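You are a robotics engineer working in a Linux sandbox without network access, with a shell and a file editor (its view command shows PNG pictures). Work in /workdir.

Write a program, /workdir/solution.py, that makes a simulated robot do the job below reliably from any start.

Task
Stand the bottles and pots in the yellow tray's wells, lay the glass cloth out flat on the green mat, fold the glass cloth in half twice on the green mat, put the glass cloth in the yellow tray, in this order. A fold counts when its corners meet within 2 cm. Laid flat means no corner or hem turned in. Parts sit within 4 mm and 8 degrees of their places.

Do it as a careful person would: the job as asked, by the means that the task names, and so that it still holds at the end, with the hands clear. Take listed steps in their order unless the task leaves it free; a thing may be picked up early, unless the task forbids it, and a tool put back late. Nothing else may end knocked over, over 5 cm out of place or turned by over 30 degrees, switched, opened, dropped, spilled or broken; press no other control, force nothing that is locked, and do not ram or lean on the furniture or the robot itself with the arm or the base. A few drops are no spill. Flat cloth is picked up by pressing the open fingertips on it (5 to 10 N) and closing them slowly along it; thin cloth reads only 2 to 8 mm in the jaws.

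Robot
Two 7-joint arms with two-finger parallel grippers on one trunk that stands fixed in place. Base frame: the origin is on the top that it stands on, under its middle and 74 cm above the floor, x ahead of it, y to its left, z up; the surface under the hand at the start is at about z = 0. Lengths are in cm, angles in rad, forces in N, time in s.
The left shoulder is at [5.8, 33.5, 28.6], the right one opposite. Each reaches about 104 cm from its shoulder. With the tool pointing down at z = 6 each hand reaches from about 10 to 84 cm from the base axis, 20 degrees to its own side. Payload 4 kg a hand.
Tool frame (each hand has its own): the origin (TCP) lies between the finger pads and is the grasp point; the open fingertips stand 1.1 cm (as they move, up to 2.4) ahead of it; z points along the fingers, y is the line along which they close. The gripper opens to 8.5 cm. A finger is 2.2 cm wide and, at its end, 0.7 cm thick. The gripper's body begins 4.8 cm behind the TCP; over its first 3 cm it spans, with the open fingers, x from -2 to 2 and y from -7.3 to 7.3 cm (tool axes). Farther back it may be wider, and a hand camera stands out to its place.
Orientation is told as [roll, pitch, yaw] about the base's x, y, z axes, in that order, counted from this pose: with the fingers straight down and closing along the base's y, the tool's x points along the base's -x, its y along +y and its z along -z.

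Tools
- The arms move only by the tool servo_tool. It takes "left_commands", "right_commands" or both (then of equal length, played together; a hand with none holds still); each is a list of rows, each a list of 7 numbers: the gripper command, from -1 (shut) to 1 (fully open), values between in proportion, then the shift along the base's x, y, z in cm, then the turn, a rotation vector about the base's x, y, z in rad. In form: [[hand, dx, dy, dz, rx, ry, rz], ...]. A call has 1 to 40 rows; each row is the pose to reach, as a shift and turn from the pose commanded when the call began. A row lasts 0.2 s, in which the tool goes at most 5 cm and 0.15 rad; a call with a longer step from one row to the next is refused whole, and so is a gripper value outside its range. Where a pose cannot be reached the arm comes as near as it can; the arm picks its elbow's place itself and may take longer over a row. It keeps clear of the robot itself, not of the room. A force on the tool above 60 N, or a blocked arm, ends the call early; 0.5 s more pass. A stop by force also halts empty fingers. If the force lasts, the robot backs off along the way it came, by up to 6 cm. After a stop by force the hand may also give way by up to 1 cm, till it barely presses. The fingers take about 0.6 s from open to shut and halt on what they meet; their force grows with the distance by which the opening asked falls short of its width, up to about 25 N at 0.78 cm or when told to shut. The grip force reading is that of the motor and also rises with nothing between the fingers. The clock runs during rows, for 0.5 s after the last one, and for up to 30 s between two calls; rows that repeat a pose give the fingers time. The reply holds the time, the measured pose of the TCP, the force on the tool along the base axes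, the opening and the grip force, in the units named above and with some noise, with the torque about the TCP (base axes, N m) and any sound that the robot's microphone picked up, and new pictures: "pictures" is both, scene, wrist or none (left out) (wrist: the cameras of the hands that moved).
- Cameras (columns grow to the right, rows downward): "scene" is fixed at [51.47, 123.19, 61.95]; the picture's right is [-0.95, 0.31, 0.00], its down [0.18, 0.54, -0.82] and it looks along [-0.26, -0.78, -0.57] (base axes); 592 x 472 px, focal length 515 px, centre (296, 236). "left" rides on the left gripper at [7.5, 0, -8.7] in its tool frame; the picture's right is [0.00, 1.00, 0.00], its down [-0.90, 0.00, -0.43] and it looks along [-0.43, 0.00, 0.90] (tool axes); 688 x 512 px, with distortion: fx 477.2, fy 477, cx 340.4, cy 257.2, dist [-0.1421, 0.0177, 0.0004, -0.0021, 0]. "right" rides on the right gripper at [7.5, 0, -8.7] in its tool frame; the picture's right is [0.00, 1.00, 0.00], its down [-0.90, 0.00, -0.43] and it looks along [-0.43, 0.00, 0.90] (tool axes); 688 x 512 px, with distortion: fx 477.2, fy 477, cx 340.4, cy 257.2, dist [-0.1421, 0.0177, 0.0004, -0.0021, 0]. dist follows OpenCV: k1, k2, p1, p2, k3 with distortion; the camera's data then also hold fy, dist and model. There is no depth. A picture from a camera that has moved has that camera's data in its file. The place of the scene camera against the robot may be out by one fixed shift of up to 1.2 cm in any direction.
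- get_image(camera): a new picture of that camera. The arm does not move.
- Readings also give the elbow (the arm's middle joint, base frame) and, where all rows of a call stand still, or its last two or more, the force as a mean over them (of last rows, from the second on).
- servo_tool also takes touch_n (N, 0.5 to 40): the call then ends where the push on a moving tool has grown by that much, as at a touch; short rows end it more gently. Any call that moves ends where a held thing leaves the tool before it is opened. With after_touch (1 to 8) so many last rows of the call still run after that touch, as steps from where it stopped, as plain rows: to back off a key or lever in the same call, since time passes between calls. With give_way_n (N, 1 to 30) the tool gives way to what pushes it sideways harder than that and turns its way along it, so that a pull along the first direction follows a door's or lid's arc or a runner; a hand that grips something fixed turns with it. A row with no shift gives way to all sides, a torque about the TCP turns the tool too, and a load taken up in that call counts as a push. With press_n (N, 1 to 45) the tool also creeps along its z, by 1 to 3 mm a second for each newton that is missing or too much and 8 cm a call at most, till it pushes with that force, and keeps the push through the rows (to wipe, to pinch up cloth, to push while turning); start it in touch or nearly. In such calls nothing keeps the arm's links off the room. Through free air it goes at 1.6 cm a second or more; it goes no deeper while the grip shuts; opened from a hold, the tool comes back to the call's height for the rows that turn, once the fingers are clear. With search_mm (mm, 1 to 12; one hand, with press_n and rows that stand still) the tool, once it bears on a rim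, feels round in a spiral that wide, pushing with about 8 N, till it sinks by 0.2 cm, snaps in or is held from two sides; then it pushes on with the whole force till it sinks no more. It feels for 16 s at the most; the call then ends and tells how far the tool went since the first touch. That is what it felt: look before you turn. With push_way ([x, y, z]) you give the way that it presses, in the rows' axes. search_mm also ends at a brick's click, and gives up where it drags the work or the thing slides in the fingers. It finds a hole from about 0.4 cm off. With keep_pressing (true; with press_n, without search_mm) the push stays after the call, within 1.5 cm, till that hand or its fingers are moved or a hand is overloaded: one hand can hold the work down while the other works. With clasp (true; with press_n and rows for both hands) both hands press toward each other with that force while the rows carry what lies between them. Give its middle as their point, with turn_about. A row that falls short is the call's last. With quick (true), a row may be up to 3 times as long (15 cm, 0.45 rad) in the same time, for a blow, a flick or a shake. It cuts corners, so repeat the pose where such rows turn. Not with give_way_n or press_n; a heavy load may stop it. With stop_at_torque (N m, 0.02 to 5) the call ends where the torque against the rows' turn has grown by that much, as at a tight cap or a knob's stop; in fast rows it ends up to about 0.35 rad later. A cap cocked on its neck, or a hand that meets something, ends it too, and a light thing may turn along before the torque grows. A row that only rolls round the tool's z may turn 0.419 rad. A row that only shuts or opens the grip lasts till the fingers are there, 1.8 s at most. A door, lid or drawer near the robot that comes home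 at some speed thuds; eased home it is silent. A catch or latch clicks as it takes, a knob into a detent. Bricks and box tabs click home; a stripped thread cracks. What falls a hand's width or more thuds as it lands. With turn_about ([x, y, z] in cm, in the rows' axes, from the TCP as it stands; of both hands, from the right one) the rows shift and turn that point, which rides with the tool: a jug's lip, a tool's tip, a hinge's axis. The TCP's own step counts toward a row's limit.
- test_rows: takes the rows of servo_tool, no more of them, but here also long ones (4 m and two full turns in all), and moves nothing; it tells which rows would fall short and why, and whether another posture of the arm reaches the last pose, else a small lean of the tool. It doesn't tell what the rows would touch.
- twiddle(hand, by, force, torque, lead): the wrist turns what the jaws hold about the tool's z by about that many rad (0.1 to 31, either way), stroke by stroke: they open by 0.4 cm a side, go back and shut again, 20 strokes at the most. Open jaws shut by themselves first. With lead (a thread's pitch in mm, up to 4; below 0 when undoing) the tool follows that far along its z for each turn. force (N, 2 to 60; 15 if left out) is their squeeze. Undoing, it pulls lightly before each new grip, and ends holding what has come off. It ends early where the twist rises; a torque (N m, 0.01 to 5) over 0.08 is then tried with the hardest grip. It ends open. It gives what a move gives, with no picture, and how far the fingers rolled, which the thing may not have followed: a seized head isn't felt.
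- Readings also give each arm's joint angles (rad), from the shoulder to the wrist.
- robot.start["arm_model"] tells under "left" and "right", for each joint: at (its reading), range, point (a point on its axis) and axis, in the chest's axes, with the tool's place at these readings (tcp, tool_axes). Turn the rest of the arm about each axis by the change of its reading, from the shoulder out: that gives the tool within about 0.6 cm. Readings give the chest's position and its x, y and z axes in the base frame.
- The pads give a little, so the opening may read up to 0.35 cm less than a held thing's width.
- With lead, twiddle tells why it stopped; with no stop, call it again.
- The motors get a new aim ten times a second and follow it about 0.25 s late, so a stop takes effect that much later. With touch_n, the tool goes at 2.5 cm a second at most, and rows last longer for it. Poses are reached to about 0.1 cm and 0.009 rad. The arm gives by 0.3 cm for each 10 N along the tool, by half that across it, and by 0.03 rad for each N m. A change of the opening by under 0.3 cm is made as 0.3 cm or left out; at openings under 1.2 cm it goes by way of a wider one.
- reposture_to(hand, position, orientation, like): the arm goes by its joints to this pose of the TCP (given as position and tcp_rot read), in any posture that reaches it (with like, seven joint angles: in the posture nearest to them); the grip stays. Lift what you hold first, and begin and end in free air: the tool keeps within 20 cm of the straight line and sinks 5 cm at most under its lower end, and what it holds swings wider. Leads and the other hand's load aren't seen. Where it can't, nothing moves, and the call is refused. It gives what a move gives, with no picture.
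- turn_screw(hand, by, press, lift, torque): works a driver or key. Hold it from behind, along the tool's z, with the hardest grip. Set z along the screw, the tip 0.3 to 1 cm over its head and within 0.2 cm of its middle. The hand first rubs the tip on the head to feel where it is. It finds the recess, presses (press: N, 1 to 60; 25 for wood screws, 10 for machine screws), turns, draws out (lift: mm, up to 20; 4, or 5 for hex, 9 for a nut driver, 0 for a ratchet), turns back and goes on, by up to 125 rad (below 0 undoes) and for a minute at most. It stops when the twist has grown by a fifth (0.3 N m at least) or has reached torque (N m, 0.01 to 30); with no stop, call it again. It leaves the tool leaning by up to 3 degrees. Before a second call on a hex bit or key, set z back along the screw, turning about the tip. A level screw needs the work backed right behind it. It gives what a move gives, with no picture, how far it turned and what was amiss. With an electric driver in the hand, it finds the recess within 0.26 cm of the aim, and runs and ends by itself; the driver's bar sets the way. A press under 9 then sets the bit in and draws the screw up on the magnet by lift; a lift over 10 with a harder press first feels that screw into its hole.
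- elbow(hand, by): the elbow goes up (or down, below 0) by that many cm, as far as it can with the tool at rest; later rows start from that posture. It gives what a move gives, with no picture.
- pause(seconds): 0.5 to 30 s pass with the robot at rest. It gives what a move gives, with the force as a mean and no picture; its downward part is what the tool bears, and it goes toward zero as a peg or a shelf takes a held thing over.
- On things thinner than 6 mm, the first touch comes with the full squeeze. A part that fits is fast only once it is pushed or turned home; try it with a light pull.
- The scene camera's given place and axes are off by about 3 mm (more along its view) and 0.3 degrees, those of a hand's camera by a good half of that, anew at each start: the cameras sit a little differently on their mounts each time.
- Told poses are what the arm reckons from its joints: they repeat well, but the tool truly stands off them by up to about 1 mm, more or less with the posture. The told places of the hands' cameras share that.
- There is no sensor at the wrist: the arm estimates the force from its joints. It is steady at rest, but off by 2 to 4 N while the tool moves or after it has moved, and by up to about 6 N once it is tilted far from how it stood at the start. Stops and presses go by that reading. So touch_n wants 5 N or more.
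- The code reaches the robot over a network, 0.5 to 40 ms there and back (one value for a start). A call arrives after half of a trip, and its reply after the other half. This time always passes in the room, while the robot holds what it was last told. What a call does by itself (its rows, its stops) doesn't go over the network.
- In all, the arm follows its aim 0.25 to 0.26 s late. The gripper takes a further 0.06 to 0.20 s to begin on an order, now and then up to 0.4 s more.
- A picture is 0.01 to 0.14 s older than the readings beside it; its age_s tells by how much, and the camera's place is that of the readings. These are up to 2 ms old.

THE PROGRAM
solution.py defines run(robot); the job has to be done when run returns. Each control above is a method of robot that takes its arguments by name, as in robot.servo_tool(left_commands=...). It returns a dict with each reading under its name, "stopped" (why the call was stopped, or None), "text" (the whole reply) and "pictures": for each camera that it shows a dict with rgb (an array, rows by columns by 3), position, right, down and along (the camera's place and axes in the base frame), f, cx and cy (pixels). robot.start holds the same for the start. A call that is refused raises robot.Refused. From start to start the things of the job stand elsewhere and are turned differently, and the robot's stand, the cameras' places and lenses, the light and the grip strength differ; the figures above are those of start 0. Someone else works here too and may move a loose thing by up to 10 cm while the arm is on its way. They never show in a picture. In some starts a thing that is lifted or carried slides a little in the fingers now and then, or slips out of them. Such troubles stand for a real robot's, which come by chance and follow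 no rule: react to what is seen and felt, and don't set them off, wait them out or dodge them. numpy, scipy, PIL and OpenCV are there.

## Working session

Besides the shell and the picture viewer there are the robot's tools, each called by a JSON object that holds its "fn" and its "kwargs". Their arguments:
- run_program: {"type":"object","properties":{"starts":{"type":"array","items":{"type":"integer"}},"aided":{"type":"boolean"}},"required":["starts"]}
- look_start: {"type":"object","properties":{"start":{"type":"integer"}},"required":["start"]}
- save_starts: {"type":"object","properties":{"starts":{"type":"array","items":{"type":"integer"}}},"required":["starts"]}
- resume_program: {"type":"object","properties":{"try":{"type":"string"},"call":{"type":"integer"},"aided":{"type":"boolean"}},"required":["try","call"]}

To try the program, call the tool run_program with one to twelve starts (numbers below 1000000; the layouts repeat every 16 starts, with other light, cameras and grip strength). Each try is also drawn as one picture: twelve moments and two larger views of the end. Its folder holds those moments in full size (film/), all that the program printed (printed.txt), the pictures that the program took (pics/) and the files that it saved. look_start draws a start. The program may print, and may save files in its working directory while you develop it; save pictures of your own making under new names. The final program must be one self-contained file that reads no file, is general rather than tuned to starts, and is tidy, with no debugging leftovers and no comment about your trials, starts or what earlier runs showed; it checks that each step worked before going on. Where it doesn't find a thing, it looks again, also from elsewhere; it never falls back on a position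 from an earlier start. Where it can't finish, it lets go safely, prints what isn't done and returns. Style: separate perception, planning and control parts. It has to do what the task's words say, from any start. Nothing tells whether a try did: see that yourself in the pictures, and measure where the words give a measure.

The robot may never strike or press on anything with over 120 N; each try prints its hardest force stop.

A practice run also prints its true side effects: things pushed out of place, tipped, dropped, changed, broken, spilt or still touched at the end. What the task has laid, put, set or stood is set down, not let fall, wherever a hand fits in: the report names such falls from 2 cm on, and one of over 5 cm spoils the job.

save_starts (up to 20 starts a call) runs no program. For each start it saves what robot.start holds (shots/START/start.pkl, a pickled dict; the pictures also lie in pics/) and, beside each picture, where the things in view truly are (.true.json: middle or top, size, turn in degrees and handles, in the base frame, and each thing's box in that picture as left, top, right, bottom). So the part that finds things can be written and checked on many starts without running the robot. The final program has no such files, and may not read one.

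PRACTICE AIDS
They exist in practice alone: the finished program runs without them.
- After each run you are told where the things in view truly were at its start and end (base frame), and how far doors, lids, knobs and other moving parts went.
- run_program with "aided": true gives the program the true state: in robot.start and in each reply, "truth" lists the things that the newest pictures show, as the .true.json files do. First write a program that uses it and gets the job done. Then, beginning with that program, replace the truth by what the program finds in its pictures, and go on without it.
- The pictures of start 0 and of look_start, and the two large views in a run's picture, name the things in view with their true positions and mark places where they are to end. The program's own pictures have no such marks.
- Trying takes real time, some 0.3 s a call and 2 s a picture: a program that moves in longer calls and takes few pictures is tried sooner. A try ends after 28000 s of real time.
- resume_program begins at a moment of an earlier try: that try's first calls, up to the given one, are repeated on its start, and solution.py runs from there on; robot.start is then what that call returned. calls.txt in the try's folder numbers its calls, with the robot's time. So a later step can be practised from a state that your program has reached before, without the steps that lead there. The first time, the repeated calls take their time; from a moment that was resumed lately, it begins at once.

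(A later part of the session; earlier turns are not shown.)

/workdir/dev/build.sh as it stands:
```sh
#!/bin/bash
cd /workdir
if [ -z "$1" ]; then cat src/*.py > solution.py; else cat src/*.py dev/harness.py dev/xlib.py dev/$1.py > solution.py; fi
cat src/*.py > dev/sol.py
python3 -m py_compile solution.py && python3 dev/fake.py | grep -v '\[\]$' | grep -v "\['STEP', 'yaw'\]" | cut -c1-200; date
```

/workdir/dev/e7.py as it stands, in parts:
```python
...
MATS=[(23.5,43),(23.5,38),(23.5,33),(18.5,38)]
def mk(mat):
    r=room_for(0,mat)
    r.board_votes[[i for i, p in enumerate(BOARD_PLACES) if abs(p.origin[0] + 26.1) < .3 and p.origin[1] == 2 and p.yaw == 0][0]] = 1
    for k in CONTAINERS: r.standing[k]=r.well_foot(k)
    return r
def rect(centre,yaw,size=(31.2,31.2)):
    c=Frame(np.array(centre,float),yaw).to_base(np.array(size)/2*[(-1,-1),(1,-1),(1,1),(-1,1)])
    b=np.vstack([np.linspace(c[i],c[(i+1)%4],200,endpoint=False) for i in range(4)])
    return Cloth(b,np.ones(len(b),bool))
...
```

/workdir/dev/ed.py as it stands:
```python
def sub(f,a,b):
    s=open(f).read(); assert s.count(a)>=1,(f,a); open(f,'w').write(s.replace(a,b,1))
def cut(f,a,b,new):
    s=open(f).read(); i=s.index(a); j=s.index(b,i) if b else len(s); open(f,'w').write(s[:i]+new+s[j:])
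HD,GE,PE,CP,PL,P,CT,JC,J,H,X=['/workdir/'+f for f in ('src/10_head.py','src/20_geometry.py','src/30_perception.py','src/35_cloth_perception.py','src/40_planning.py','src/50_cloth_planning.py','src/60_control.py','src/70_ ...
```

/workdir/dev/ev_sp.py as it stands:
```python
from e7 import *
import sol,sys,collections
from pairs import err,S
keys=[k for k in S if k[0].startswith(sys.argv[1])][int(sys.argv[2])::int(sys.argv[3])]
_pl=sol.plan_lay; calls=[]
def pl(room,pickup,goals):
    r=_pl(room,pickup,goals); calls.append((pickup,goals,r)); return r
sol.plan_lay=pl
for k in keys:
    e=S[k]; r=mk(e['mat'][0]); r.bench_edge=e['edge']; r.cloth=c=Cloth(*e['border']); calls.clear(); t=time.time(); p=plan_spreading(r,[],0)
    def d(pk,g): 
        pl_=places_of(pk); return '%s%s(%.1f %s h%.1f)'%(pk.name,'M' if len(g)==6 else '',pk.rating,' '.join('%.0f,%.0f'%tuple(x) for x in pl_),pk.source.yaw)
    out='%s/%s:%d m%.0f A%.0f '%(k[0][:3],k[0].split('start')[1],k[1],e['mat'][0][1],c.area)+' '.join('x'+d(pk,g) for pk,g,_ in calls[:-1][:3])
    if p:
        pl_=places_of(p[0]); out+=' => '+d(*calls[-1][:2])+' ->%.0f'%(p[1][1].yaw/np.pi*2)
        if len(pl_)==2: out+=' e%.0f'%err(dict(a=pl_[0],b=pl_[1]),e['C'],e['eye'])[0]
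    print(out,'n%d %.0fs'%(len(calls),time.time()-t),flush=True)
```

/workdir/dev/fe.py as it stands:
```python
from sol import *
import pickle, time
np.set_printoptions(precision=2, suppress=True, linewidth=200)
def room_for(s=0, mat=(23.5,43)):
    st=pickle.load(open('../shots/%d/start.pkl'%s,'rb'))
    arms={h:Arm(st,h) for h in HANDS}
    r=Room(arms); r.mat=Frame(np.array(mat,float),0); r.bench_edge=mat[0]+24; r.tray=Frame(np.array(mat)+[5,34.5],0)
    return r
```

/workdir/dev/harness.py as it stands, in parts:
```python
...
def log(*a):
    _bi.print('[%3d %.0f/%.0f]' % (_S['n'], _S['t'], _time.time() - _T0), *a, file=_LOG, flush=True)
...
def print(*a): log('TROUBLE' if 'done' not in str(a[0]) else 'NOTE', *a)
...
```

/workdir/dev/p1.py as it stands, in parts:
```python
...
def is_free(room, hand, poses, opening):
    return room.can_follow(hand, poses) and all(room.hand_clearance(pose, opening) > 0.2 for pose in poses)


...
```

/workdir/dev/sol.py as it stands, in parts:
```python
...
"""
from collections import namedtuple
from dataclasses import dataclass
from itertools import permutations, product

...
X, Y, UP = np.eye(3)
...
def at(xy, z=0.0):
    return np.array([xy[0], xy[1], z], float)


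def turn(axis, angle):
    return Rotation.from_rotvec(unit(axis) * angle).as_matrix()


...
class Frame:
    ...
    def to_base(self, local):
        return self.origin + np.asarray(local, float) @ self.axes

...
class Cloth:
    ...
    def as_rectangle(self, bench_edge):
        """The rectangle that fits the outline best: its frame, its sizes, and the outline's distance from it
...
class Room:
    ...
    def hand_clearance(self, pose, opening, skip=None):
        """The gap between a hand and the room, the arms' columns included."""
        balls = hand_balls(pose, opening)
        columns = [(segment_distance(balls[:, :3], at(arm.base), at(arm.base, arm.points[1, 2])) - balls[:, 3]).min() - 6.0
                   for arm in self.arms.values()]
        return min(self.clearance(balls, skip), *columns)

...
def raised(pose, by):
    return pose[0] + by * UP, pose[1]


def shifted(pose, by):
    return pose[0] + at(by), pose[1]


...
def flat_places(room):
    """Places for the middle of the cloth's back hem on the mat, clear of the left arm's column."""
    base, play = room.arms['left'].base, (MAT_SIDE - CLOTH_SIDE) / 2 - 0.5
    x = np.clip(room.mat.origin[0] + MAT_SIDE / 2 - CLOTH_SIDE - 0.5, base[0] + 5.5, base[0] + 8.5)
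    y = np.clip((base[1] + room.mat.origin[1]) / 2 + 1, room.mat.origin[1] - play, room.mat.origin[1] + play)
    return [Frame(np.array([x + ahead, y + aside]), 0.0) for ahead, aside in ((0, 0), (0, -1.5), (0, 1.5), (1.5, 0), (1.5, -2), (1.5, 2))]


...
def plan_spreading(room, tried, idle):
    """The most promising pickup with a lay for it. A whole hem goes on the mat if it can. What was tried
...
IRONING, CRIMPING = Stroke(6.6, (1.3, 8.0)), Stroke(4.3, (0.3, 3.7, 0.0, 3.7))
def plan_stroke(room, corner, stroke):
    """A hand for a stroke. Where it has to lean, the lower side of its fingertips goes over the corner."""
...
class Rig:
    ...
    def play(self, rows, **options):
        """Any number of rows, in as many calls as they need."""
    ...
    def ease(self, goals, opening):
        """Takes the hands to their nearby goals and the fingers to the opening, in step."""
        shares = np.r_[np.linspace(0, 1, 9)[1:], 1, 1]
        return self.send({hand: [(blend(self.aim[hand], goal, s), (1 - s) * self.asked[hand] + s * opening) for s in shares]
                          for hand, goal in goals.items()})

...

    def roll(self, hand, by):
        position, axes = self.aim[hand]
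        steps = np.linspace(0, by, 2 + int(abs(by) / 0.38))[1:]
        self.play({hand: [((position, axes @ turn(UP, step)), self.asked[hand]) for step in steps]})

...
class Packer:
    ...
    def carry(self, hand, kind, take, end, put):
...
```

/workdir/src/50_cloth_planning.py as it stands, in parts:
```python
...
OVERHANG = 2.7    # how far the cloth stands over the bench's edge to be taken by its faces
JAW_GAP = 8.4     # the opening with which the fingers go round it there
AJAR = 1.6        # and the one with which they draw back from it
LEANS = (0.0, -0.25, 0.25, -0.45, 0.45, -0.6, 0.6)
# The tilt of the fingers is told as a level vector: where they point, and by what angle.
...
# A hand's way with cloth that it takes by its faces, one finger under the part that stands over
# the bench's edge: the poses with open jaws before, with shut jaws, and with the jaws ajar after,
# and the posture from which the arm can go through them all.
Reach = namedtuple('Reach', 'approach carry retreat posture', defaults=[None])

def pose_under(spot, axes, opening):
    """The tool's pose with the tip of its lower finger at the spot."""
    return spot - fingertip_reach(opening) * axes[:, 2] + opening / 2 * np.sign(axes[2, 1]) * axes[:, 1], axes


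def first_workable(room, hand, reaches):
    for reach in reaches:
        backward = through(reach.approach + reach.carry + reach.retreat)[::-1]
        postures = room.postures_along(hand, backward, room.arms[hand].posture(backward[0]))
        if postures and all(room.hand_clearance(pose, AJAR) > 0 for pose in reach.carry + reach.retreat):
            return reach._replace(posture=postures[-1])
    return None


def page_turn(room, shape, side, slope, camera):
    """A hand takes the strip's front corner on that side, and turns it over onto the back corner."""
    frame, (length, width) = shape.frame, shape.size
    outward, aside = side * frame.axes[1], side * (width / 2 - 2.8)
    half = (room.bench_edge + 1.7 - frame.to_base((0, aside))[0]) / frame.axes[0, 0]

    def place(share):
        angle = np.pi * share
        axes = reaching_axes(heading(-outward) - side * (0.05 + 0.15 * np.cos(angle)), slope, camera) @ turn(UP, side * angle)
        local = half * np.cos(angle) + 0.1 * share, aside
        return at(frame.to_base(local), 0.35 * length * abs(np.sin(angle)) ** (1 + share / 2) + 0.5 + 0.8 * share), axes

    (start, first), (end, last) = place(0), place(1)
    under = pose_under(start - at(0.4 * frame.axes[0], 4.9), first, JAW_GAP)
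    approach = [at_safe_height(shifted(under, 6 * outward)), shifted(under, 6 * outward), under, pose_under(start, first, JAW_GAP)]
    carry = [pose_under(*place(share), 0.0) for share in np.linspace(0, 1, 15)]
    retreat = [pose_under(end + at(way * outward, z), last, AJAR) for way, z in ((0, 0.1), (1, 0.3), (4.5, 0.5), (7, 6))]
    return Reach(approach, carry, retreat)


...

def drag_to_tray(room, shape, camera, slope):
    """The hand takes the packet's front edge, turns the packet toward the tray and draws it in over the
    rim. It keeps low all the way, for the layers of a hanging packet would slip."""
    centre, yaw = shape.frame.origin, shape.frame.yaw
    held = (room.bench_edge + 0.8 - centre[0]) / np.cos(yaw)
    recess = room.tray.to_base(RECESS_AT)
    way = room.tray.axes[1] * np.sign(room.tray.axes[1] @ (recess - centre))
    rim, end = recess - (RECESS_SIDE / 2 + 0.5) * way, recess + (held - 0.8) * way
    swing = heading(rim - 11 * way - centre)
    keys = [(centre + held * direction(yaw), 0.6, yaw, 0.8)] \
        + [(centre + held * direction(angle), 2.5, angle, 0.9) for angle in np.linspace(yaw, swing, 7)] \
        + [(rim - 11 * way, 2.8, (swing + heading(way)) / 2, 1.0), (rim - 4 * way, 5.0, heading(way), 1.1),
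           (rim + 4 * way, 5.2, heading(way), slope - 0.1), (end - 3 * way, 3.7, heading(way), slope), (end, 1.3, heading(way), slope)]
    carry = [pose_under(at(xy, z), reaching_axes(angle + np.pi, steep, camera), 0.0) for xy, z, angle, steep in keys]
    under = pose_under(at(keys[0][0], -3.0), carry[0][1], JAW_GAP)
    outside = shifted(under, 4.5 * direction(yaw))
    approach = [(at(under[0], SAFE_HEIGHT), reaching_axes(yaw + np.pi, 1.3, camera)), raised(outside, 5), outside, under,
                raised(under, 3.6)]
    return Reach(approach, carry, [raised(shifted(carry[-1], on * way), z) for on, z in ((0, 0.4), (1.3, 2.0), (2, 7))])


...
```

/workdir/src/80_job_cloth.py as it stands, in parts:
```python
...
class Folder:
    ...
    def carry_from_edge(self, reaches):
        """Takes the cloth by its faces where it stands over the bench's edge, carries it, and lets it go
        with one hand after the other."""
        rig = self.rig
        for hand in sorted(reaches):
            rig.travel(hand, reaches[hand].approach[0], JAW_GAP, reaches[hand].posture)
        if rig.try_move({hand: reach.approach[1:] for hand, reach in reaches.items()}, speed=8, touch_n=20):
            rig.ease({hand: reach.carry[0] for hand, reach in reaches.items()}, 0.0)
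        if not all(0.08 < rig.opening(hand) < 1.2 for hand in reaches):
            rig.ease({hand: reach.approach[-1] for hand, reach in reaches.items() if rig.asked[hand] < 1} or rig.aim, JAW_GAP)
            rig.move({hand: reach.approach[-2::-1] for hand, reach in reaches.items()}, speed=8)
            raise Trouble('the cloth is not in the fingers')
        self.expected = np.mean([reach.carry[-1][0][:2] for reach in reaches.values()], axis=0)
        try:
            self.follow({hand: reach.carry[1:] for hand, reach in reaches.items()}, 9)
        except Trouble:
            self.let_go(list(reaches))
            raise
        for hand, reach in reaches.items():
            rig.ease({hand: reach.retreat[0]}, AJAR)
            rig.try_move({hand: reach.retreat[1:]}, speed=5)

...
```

{"fn": "resume_program", "kwargs": {"try": "054_start5", "call": 241, "aided": true}}

```text
start 5: the program ran to its end; ended at 916 s after 138 calls; force stops 0; side effects: none; picture: runs/062_start5/film.png
truly, at the start (base frame, cm): resin bottle middle [16.9, 12.1, 4.1], turned 111.0 degrees; hardener bottle middle [8.8, 62.7, 3.3], turned -131.0 degrees; pigment pot middle [7.8, 10.8, 2.1], turned -74.0 degrees; gel coat pot middle [6.8, 78.8, 2.4], turned 139.0 degrees; glass cloth middle [30.2, 3.5, 1.7], its own corners [[26.4, 1.2, 2.8], [26.2, 9.3, 1.5], [26.7, 8.5, 1.8], [39.9, -8.0, 0.1]], 28% lying open; green mat top [23.5, 38.0, 0.3], turned -90.0 degrees; yellow tray top [32.1, 72.5, 0.4], turned -90.0 degrees; shackle pack middle [28.5, -20.0, 0.8], turned 5.0 degrees; yellow tray middle [28.5, 72.5, 1.2], turned 90.0 degrees; brown mailer right inner wall middle [32.0, -31.6, 0.2], turned to 0.0 degrees (shut 90.0, open 0.0)
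truly, at the end (base frame, cm): resin bottle middle [17.6, 65.2, 4.5], turned -115.0 degrees; hardener bottle middle [17.7, 70.0, 3.7], turned -116.0 degrees; pigment pot middle [17.7, 74.6, 2.5], turned 17.0 degrees; gel coat pot middle [17.8, 80.2, 2.8], turned 124.0 degrees; glass cloth middle [31.7, 83.8, 2.7], its own corners [[26.4, 83.6, 2.5], [30.0, 79.1, 0.5], [26.3, 78.2, 0.5], [24.4, 82.5, 0.5]], 22% lying open; green mat top [23.5, 38.0, 0.3], turned -90.0 degrees; yellow tray top [32.1, 72.7, 0.4], turned -91.0 degrees; brown mailer right front ear middle [40.4, -39.6, 0.2], turned to -0.0 degrees (shut 90.0, open 0.0); brown mailer front wall middle [40.5, -51.0, 0.2], turned to 0.0 degrees (shut 90.0, open 0.0); brown mailer middle [32.0, -51.0, 0.2], turned 90.0 degrees; brown mailer right outer wall middle [32.0, -38.5, 0.2], turned to -0.0 degrees (shut 90.0, open 0.0); brown mailer right wall top middle [32.0, -35.0, 0.2], turned to 0.0 degrees (shut 90.0, open 0.0); brown mailer right inner wall middle [32.0, -31.6, 0.2], turned to 0.0 degrees (shut 90.0, open 0.0); brown mailer right back ear middle [23.6, -39.6, 0.2], turned to 0.0 degrees (shut 90.0, open 0.0); brown mailer back wall middle [23.4, -51.0, 0.2], turned to -0.0 degrees (shut 90.0, open 0.0); brown mailer left front ear middle [40.4, -62.4, 0.2], turned to -0.0 degrees (shut 90.0, open 0.0)
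truly, parts that move: brown mailer right inner wall turns from 90 (shut) to 0 (open) degrees: 0 at the start, 0 to 0 on the way, 0 at the end; brown mailer right front ear turns from 90 (shut) to 0 (open) degrees: -0 at the start, -0 to -0 on the way, -0 at the end; brown mailer front wall turns from 90 (shut) to 0 (open) degrees: 0 at the start, 0 to 0 on the way, 0 at the end; brown mailer right outer wall turns from 90 (shut) to 0 (open) degrees: -0 at the start, -0 to -0 on the way, -0 at the end; brown mailer right wall top turns from 90 (shut) to 0 (open) degrees: 0 at the start, 0 to 0 on the way, 0 at the end; brown mailer right back ear turns from 90 (shut) to 0 (open) degrees: 0 at the start, 0 to 0 on the way, 0 at the end; brown mailer back wall turns from 90 (shut) to 0 (open) degrees: -0 at the start, -0 to -0 on the way, -0 at the end; brown mailer left front ear turns from 90 (shut) to 0 (open) degrees: -0 at the start, -0 to -0 on the way, -0 at the end
```

```bash
cd /workdir/dev; python3 lg2.py '062*'; grep -v "PICKUP" ../runs/062_start5/log.txt | cut -c1-330 | head -60
```

```text
062_start5 T520 | v2 A973 31.3x31.3 m0.3 b4/3/3/-1 F0 o0 o2 o9[1,15] o-0 crimp(39,46) | v8 A975 31.4x31.3 m0.6 b3/4/8/-1 F0 o0 o1 o0 o-1 crease r0.0>M0 p19/19 REF !a move was refused (row 1 steps farther than a row can | v15 A500 15.8x31.7 m0.3 b2/5/2/3 F1 g1.1 slide <slip> | v17 A453 31.7x15.8 m0.3 b2/1/2/3 F1 g1.0 edge[0.29,0.19] | v18 A255 15.7x16.3 m0.6 b8/3/4/5 F2 g0.8 slide <slip> | v21 A209 15.8x16.3 m0.6 b8/4/2/5 F2 g0.8 edge[0.99] | v23 A115 !the hands find no way to spread the cloth | v24 A116 !the hands find no way to spread the cloth | v25 A115 !the hands find no way to spread the cloth | v26 A115
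[  0 520/0] BEGUN
[  4 523/6] look_at_cloth () -> cloth ('v2', 973, 4, '(F([25.5  33.41] -0.045), [31.29 31.34], 0.33, [ 0.38  0.34  0.29 -0.08])', (0.99, [[10.4, 49.8, 0.6], [41.7, 48.2, 1.5], [40.5, 17.0, 0.4], [9.2, 18.6, 0.5]]))
[  4 523/6] folds_seen () -> 0 gaps [31.22 31.24 31.34 31.35 43.97 44.52] z [0.6 1.5 0.4 0.5]
[  7 529/11] look_at_corner ([ 9.17 18.46]) -> 0.02 v3 c3 inset 0.08 z 0.50
[  9 532/14] look_at_corner ([40.42 17.05]) -> 0.17 v4 c2 inset -0.20 z 0.40
[ 12 537/17] look_at_corner ([41.84 48.36]) -> 0.92 v5 c1 inset 0.08 z 1.50
[ 14 540/21] look_at_corner ([10.58 49.77]) -> -0.03 v6 c0 inset -0.20 z 0.60
[ 14 540/21] IRON {'left': ('[38.79 45.54]', '(-0.82, 0.00)')} crimp
[ 19 548/28] look_closely () -> [0. 0.] v7
[ 28 568/58] look_at_cloth () -> cloth ('v8', 975, 4, '(F([26.25 34.03] -0.043), [31.35 31.26], 0.62, [ 0.3   0.36  0.76 -0.11])', (0.99, [[11.1, 50.4, 0.6], [42.1, 48.7, 0.7], [41.3, 17.7, 0.4], [9.9, 19.2, 0.5]]))
[ 28 568/58] folds_seen () -> 0 gaps [31.01 31.05 31.22 31.44 43.67 44.51] z [0.6 0.7 0.4 0.5]
[ 31 574/68] look_at_corner ([ 9.92 19.09]) -> 0.01 v9 c3 inset 0.01 z 0.50
[ 33 577/71] look_at_corner ([41.24 17.74]) -> 0.14 v10 c2 inset -0.26 z 0.40
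[ 36 582/76] look_at_corner ([42.59 48.97]) -> 0.04 v11 c1 inset 0.44 z 0.70
[ 38 585/80] look_at_corner ([11.27 50.32]) -> -0.06 v12 c0 inset -0.13 z 0.60
[ 38 585/81] PERFORM {'right': ('[25.68 20.64]', '(1.53, 0.00)', '[28.32 23.1   3.65]', '[ 0.25 -0.  ]'), 'left': ('[26.83 47.42]', '(1.53, 0.00)', '[28.33 50.58  3.86]', '[ 0.24 -0.29]')}
[ 46 606/101] look_closely () -> [0. 0.] v13
[ 47 606/102] look_closely () -> [0. 0.] v14
[ 50 615/122] PINCH [0.19, 0.19]
[ 58 637/185] REFUSED servo_tool row 1 steps farther than a row can; nothing moved  ([-1.747, 0.276, -0.754, 2.101, -0.223, 0.972, 2.705], [0.935, 0.901, -0.92, 1.143, 0.934, 1.449, -0.902])
[ 58 637/185] look_at_cloth TROUBLE a move was refused (row 1 steps farther than a row can; nothing moved)
[ 58 637/185] TROUBLE a move was refused (row 1 steps farther than a row can; nothing moved)
[ 67 654/202] look_at_cloth () -> cloth ('v15', 500, 4, '(F([34.98 36.73] 0.004), [15.8  31.67], 0.33, [0.22 0.49 0.23 0.27])', (0.5, [[42.8, 52.8, 0.4], [42.8, 51.8, 0.9], [42.8, 20.9, 0.4], [43.1, 21.4, 0.4]]))
[ 67 654/202] folds_seen () -> 1 gaps [ 0.58  1.12 30.41 30.9  31.4  31.9 ] z [0.4 0.9 0.4 0.4]
[ 67 654/202] SLIDE {'left': ('[34.98 36.73]', '(3.15, 0.00)', '[34.37 32.99  1.86]')}
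[ 70 660/207] look_closely () -> [0. 0.] v16
[ 74 670/233]   . servo_tool stopped in row 3 (left hand): the held thing left the tool; the commanded pose is now the measu stopped in row 3 (left hand): the held thing left the tool; the commanded pose is now the measured one [34.37, 33.0, 4.68] [38.11, -44.97, 30.02]
[ 79 678/241] look_at_cloth () -> cloth ('v17', 453, 2, '(F([34.31 33.33] -0.048), [31.7  15.81], 0.26, [0.2  0.11 0.19 0.26])', (0.5, [[18.7, 41.6, 0.4], [19.6, 41.5, 0.9], [49.6, 39.7, -1.8], [49.2, 40.0, -1.7]]))
[ 79 678/241] folds_seen () -> 1 gaps [ 0.51  1.03 29.75 30.17 30.61 31.04] z [ 0.4  0.9 -1.8 -1.7]
[ 84 705/288] EASE 0.0 [0.29, 0.19]
[ 87 714/334] EASE 1.6 [1.6]
[ 89 720/358] EASE 1.6 [1.57]
[101 742/378] look_at_cloth () -> cloth ('v18', 255, 3, '(F([25.35 34.5 ] -0.025), [15.65 16.32], 0.55, [0.84 0.33 0.41 0.53])', (0.26, [[18.0, 41.8, 0.4], [18.6, 41.9, 0.4], [18.1, 42.5, 0.4], [18.4, 42.1, 0.8]]))
[101 742/378] folds_seen () -> 2 gaps [0.49 0.61 0.64 0.64 0.71 0.78] z [0.4 0.4 0.4 0.8]
[104 748/393] find_tray () -> F([28.4  72.98] -0.016) 
[104 748/393] SLIDE {'left': ('[25.35 34.5 ]', '(3.12, -0.25)', '[42.43 32.99  2.09]')}
[109 764/403] look_closely () -> [0. 0.] v20
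[113 773/429]   . servo_tool stopped in row 3 (left hand): the held thing left the tool; the commanded pose is now the measu stopped in row 3 (left hand): the held thing left the tool; the commanded pose is now the measured one [43.38, 32.95, 5.38] [38.01, -45.07, 29.94]
[117 777/448] look_at_cloth () -> cloth ('v21', 209, 1, '(F([42.18 33.14] -0.013), [15.8  16.33], 0.58, [0.81 0.43 0.25 0.48])', (0.26, [[34.6, 40.3, 0.4], [35.2, 40.4, 0.4], [34.7, 41.0, 0.4], [35.1, 40.6, 0.8]]))
[117 777/448] folds_seen () -> 2 gaps [0.46 0.61 0.69 0.71 0.71 0.78] z [0.4 0.4 0.4 0.8]
[120 797/469] find_tray () -> F([28.31 72.96] -0.018) 
[123 821/494] EASE 0.0 [0.99]
[126 834/543] EASE 1.6 [1.44]
[131 841/578] look_at_cloth () -> cloth ('v23', 115, 1, '(F([30.53 81.78] -0.304), [16.12  8.52], 1.76, [2.56 0.19 0.93 3.26])', (0.22, [[26.4, 83.6, 2.5], [30.0, 79.1, 0.5], [26.3, 78.2, 0.5], [24.4, 82.5, 0.5]]))
[131 841/578] folds_seen () -> None gaps [3.03 3.81 4.7  5.76 6.1  6.55] z [2.5 0.5 0.5 0.5]
[131 841/599] TROUBLE the hands find no way to spread the cloth
[133 872/630] look_at_cloth () -> cloth ('v24', 116, 0, '(F([30.47 81.69] -0.289), [16.02  8.57], 1.77, [2.57 0.07 0.77 3.11])', (0.22, [[26.4, 83.6, 2.5], [30.0, 79.1, 0.5], [26.3, 78.2, 0.5], [24.4, 82.5, 0.5]]))
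[133 872/630] folds_seen () -> None gaps [3.03 3.81 4.7  5.76 6.1  6.55] z [2.5 0.5 0.5 0.5]
[133 872/651] TROUBLE the hands find no way to spread the cloth
[135 903/670] look_at_cloth () -> cloth ('v25', 115, 0, '(F([30.5  81.71] -0.298), [16.07  8.51], 1.76, [2.53 0.14 0.86 3.21])', (0.22, [[26.4, 83.6, 2.5], [30.0, 79.1, 0.5], [26.3, 78.2, 0.5], [24.4, 82.5, 0.5]]))
[135 903/670] folds_seen () -> None gaps [3.03 3.81 4.7  5.76 6.1  6.55] z [2.5 0.5 0.5 0.5]
[135 903/682] TROUBLE the hands find no way to spread the cloth
[137 916/694] look_at_cloth () -> cloth ('v26', 115, 0, '(F([30.63 81.63] -0.289), [15.87  8.54], 1.71, [2.47 0.07 0.81 3.07])', (0.22, [[26.4, 83.6, 2.5], [30.0, 79.1, 0.5], [26.3, 78.2, 0.5], [24.4, 82.5, 0.5]]))
```

```bash
cd /workdir/dev; cat pv.py; sed -n 115,135p ../runs/062_start5/calls.txt | cut -c1-250; python3 pv.py 3 0.8 062_start5 21 22 23
```

```text
"""pv.py cols scale run k... : whole pictures with true corners"""
from util import *
from fe import *
import sys
ims=[]
for a in sys.argv[3:]:
    if not a.isdigit(): run=a; continue
    k=int(a); v=loadview('../runs/%s/v%03d.pkl'%(run,k)); im=v.rgb.copy()
    C=v.d['truth'].get('glass cloth',{}).get('own_corners',[])
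    for i,q in enumerate(C):
        p=tuple(int(a) for a in v.project(np.array(q))); cv2.drawMarker(im,p,(255,0,0),cv2.MARKER_CROSS,10,1); cv2.putText(im,str(i),p,0,0.5,(255,0,0),1)
    if v.eye[2]>40 and len(C):
        c=v.project(np.array(v.d['truth']['glass cloth'].get('centre',np.mean(C,0)))).astype(int); im=np.pad(im,((200,200),(200,200),(0,0)))[c[1]+200-128:c[1]+200+128,c[0]+200-172:c[0]+200+172]; im=cv2.resize(im,None,fx=2,fy=2)
    im=cv2.resize(im,None,fx=float(sys.argv[2]),fy=float(sys.argv[2]),interpolation=cv2.INTER_AREA); cv2.putText(im,'%s v%d'%(run.split('start')[-1],k),(3,13),0,0.45,(255,0,0),1); ims.append(im)
save(tile(ims,int(sys.argv[1])))
115 212.8 s reposture_to
116 215.8 s reposture_to
117 216.9 s servo_tool
118 216.9 s get_image
119 217.1 s get_image
120 218.2 s servo_tool
121 219.9 s servo_tool
122 223.4 s servo_tool
123 224.9 s servo_tool
124 233.5 s servo_tool
125 239.1 s servo_tool
126 242.4 s servo_tool
127 243.8 s servo_tool
128 245.3 s servo_tool
129 246.6 s servo_tool
130 248.4 s servo_tool
131 252.5 s reposture_to
132 253.7 s servo_tool
133 256.8 s servo_tool
134 260.0 s reposture_to
135 263.0 s reposture_to
```

View /tmp/m.png

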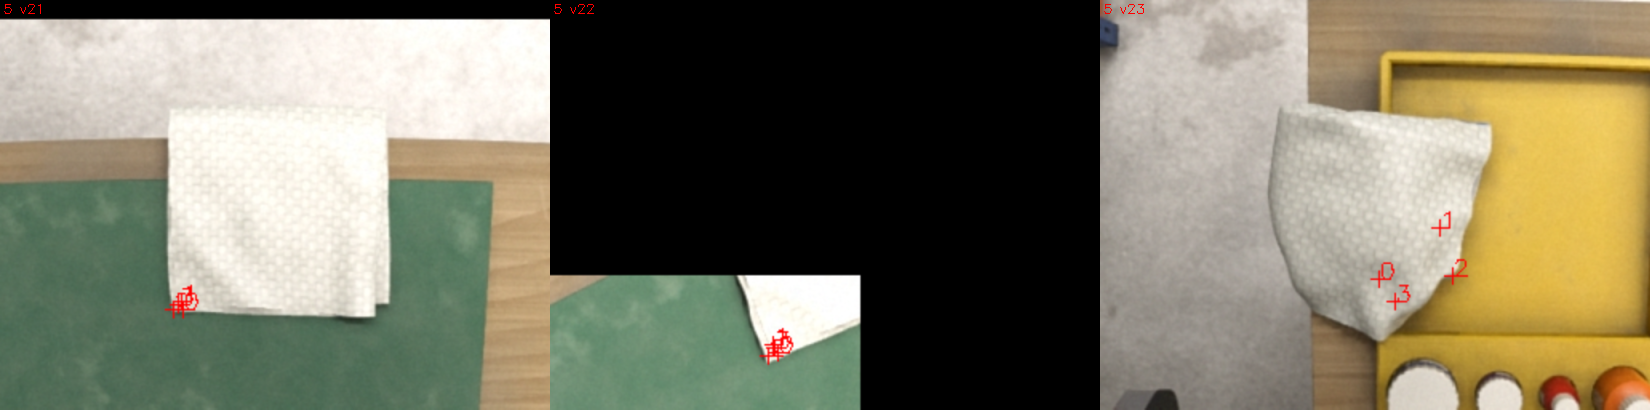

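View /workdir/runs/062_start5/film.png

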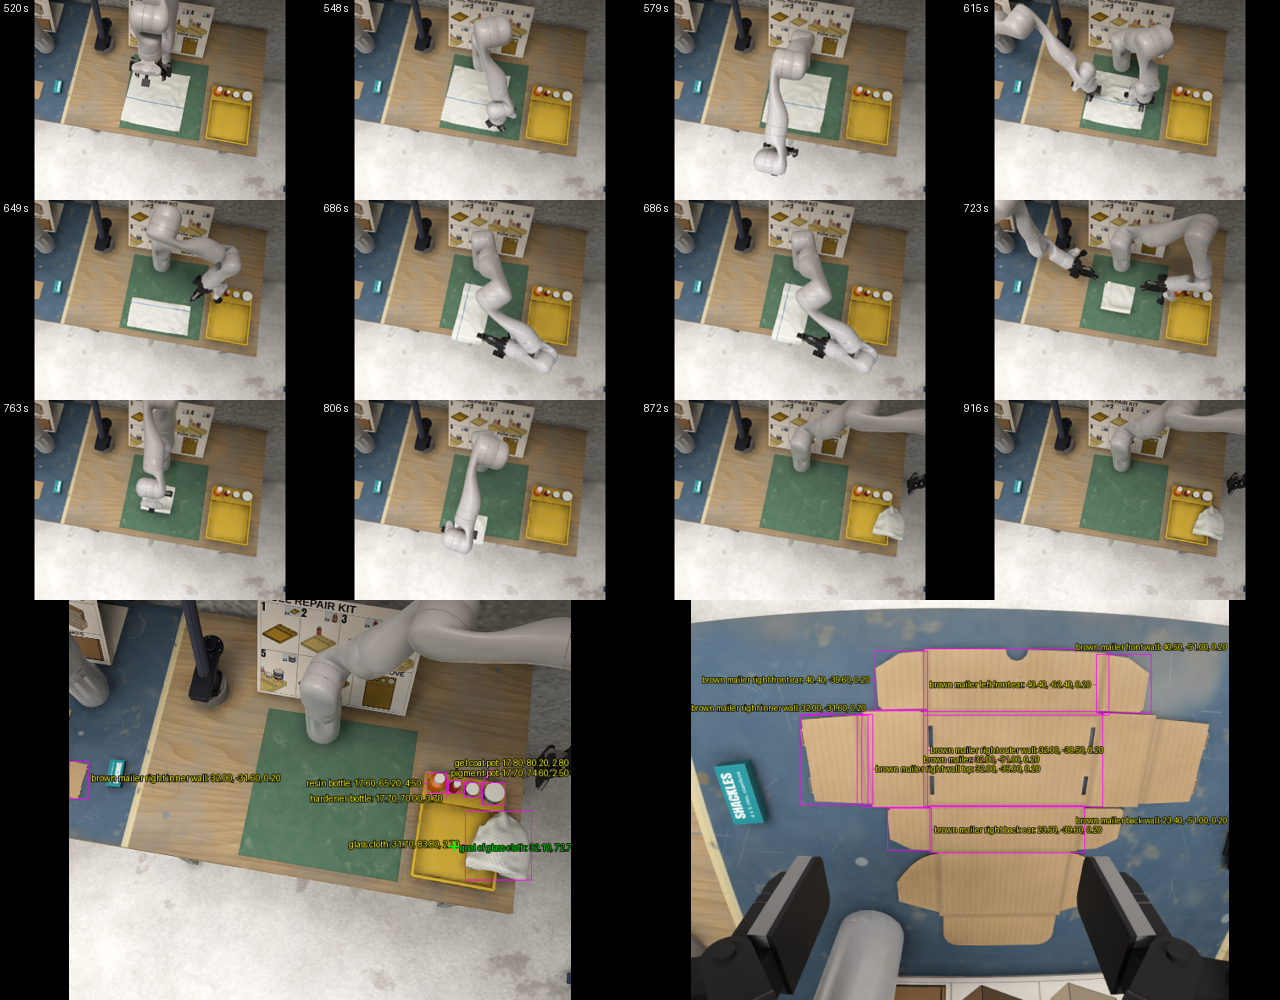

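```bash
cd /workdir/dev; cat > /tmp/p.py <<'E'
from ed import *
sub(P,"JAW_GAP = 8.4     # the opening with which the fingers go round it there\nAJAR = 1.6        # and the one with which they draw back from it\n","JAW_GAP = 8.4     # the opening with which the fingers go round it there\n")
sub(P,'''# the bench's edge: the poses with open jaws before, with shut jaws, and with the jaws ajar after,
# and the posture from which the arm can go through them all.
Reach = namedtuple('Reach', 'approach carry retreat posture', defaults=[None])''','''# the bench's edge: the poses with open jaws before, with shut jaws, and with the jaws ajar after,
# how far ajar, and the posture from which the arm can go through them all.
Reach = namedtuple('Reach', 'approach carry retreat ajar posture', defaults=[None])''')
sub(P,"room.hand_clearance(pose, AJAR) > 0 for pose in reach.carry + reach.retreat)","room.hand_clearance(pose, opening) > 0\n                            for poses, opening in ((reach.carry, 1.0), (reach.retreat, reach.ajar)) for pose in poses)")
sub(P,"def page_turn(room, shape, side, slope, camera):","def page_turn(room, shape, side, slope, camera, ajar=1.6):")
sub(P,"last, AJAR) for way, z in","last, ajar) for way, z in")
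sub(P,"return Reach(approach, carry, retreat)","return Reach(approach, carry, retreat, ajar)")
sub(P,"def drag_to_tray(room, shape, camera, slope):","def drag_to_tray(room, shape, camera, slope, ajar=4.0):")
sub(P,"    return Reach(approach, carry, [raised(shifted(carry[-1], on * way), z) for on, z in ((0, 0.4), (1.3, 2.0), (2, 7))])",
"    retreat = [pose_under(at(end + on * way, z), carry[-1][1], ajar) for on, z in ((0.5, 1.3), (2.2, 2.6), (3.5, 5), (4, 9))]\n    return Reach(approach, carry, retreat, ajar)")
sub(J,"rig.ease({hand: reach.retreat[0]}, AJAR)","rig.ease({hand: reach.retreat[0]}, reach.ajar)")
sub(HD,"from collections import namedtuple\n","from collections import namedtuple\nfrom contextlib import suppress\n")
sub(CT,"        self.play({hand: [((position, axes @ turn(UP, step)), self.asked[hand]) for step in steps]})","        with suppress(Trouble):\n            self.play({hand: [((position, axes @ turn(UP, step)), self.asked[hand]) for step in steps]})")
sub(CT,"    def roll(self, hand, by):\n",'    def roll(self, hand, by):\n        """A quick start on a swing that turns the wrist far."""\n')
E
PYTHONPATH=. python3 /tmp/p.py; cat > t_full.py <<'E'
CLOTH_TRIES = 26
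MARGIN, FLAP, SMOOTHING = [(1.7, 2.8, 2.2), (2.3, 3.5, 3.0), (2.3, 2.8, 2.2)][{14: 0, 28: 1, 29: 2, 31: 0, 16: 1, 17: 2, 19: 0, 20: 1, 21: 2, 24: 0, 26: 1, 27: 2}.get(START, 0)]
log('VARIANT', MARGIN, FLAP, SMOOTHING)
E
./build.sh t_full; timeout 500 python3 e12.py | grep -v slide; ls -la set.pkl; (timeout 300 python3 ev_sp.py 04 0 12 | cut -c1-220)
```

```text
unused: ['aimed', 'begin', 'both', 'do_cloth', 'drag', 'filmed', 'fold2_watch', 'level_axes', 'pinch_corner', 'press_corner', 'rel', 'scene', 'shake', 'side_camera', 'slerp', 'swivel', 'tips_at', 'var
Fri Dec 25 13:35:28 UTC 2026
(23.5, 43)
  f2 ["['0.70', '0.70'] 0.3s", "['0.80', '0.60'] 0.4s", "['0.60', '0.70'] 0.2s", "['0.70', '0.60'] 0.2s", 'None 0.6s', "['0.70', '0.70'] 0.3s"]
  stow ["['1.20'] 0.1s", "['1.20'] 0.1s", "['1.20'] 0.1s", "['1.20'] 0.1s", "['1.20'] 0.1s", "['1.20'] 0.1s", "['1.20'] 0.1s", "['1.20'] 0.1s"]
(23.5, 38)
  f2 ["['0.70', '0.60'] 0.2s", "['0.80', '0.60'] 0.3s", "['0.70', '0.70'] 0.3s", "['0.80', '0.60'] 0.3s", "['0.60', '0.70'] 0.2s", "['0.70', '0.60'] 0.2s"]
  stow ["['1.20'] 0.1s", "['1.20'] 0.1s", "['1.20'] 0.1s", "['1.20'] 0.1s", "['1.20'] 0.1s", "['1.20'] 0.1s", "['1.20'] 0.1s", "['1.20'] 0.1s"]
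(23.5, 33)
  f2 ["['0.70', '0.60'] 0.2s", "['0.80', '0.60'] 0.3s", "['0.70', '0.60'] 0.2s", "['0.80', '0.60'] 0.3s", "['0.70', '0.70'] 0.3s", "['0.80', '0.60'] 0.3s"]
  stow ["['1.20'] 0.1s", "['1.20'] 0.1s", "['1.20'] 0.1s", "['1.20'] 0.1s", "['1.20'] 0.1s", "['1.20'] 0.1s", "['1.20'] 0.1s", "['1.20'] 0.1s"]
(18.5, 38)
  f2 ["['0.70', '0.60'] 0.2s", "['0.70', '0.60'] 0.2s", "['0.60', '0.60'] 0.1s", "['0.70', '0.60'] 0.2s", "['0.60', '0.60'] 0.1s", "['0.70', '0.60'] 0.2s"]
  stow ["['1.20'] 0.1s", "['1.20'] 0.1s", "['1.20'] 0.1s", "['1.20'] 0.1s", "['1.20'] 0.1s", "['1.20'] 0.1s", "['1.20'] 0.1s", "['1.20'] 0.1s"]
-rw-r--r-- 1 agent agent 5633515 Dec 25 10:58 set.pkl
```

```bash
cd /workdir/dev; nproc; python3 -c "
from pairs import S
import collections; print(collections.Counter(k[0][:3] for k in S))"; cat > e14.py <<'E'
from e7 import *
import sol
for M in ((1.7, 2.8, 2.2), (2.3, 3.5, 3.0), (2.3, 2.8, 2.2)):
  sol.MARGIN, sol.FLAP, sol.SMOOTHING = M; print(M)
  for mat in MATS:
    r=mk(mat); out=[]
    for c in (rect((30,mat[1]-36),0.0),rect((30,mat[1]-36),0.3),rect(flat_places(r)[0].to_base((15.6,0)),0.05)):
        r.cloth=c; pk,p=plan_spreading(r,[],0); out.append('%s>%s %s'%(pk.name,p[1].origin,[ '%.2f'%np.arccos(-q.poses[-1][1][2,2]) for q in p[0].values()]))
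    sh=c.as_rectangle(r.bench_edge)
    print(' ',mat,out,[[bool(plan_stroke(r,k,s)) for k in sh.corners] for s in (IRONING,CRIMPING)])
E
timeout 550 python3 e14.py
```

```text
2
Counter({'039': 180, '027': 103, '026': 44, '053': 24, '052': 6})
(1.7, 2.8, 2.2)
  (23.5, 43) ["hem>[14.1 39. ] ['0.25', '0.00']", "hem>[14.1 41. ] ['0.00', '0.25']", "hem>[12.6 39. ] ['0.25', '0.25']"] [[True, True, True, True], [True, True, True, True]]
  (23.5, 38) ["hem>[12.6 36.5] ['0.25', '0.00']", "hem>[12.6 36.5] ['0.25', '0.25']", "hem>[12.6 36.5] ['0.25', '0.00']"] [[True, True, True, True], [True, True, True, True]]
  (23.5, 33) ["hem>[12.6 34. ] ['0.25', '0.00']", "hem>[12.6 34. ] ['0.25', '0.00']", "hem>[12.6 34. ] ['0.25', '0.00']"] [[True, True, True, True], [True, True, True, True]]
  (18.5, 38) ["hem>[11.52 36.5 ] ['0.25', '0.25']", "hem>[11.52 36.5 ] ['0.25', '0.25']", "hem>[11.52 36.5 ] ['0.25', '0.00']"] [[True, True, True, True], [True, True, True, True]]
(2.3, 3.5, 3.0)
  (23.5, 43) ["hem>[12.6 39. ] ['0.25', '0.00']", "hem>[14.1 37. ] ['0.25', '0.00']", "hem>[12.6 39. ] ['0.25', '0.00']"] [[True, True, True, True], [True, True, True, True]]
  (23.5, 38) ["hem>[12.6 36.5] ['0.25', '0.00']", "hem>[12.6 36.5] ['0.25', '0.00']", "hem>[12.6 36.5] ['0.25', '0.00']"] [[True, True, True, True], [True, True, True, True]]
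  (23.5, 33) ["hem>[12.6 34. ] ['0.25', '0.00']", "hem>[12.6 34. ] ['0.25', '0.00']", "hem>[12.6 34. ] ['0.25', '0.00']"] [[True, True, True, True], [True, True, True, True]]
  (18.5, 38) ["hem>[11.52 36.5 ] ['0.25', '0.00']", "hem>[11.52 36.5 ] ['0.25', '0.25']", "hem>[11.52 36.5 ] ['0.25', '0.00']"] [[True, True, True, True], [True, True, True, True]]
(2.3, 2.8, 2.2)
  (23.5, 43) ["hem>[12.6 39. ] ['0.25', '0.25']", "hem>[12.6 39. ] ['0.25', '0.45']", "hem>[12.6 39. ] ['0.25', '0.25']"] [[True, True, True, True], [True, True, True, True]]
  (23.5, 38) ["hem>[12.6 36.5] ['0.25', '0.00']", "hem>[12.6 36.5] ['0.25', '0.00']", "hem>[12.6 36.5] ['0.25', '0.00']"] [[True, True, True, True], [True, True, True, True]]
  (23.5, 33) ["hem>[12.6 34. ] ['0.25', '0.00']", "hem>[12.6 34. ] ['0.25', '0.00']", "hem>[12.6 34. ] ['0.25', '0.00']"] [[True, True, True, True], [True, True, True, True]]
  (18.5, 38) ["hem>[11.52 36.5 ] ['0.25', '0.25']", "hem>[11.52 36.5 ] ['0.25', '0.25']", "hem>[11.52 36.5 ] ['0.25', '0.00']"] [[True, True, True, True], [True, True, True, True]]
```

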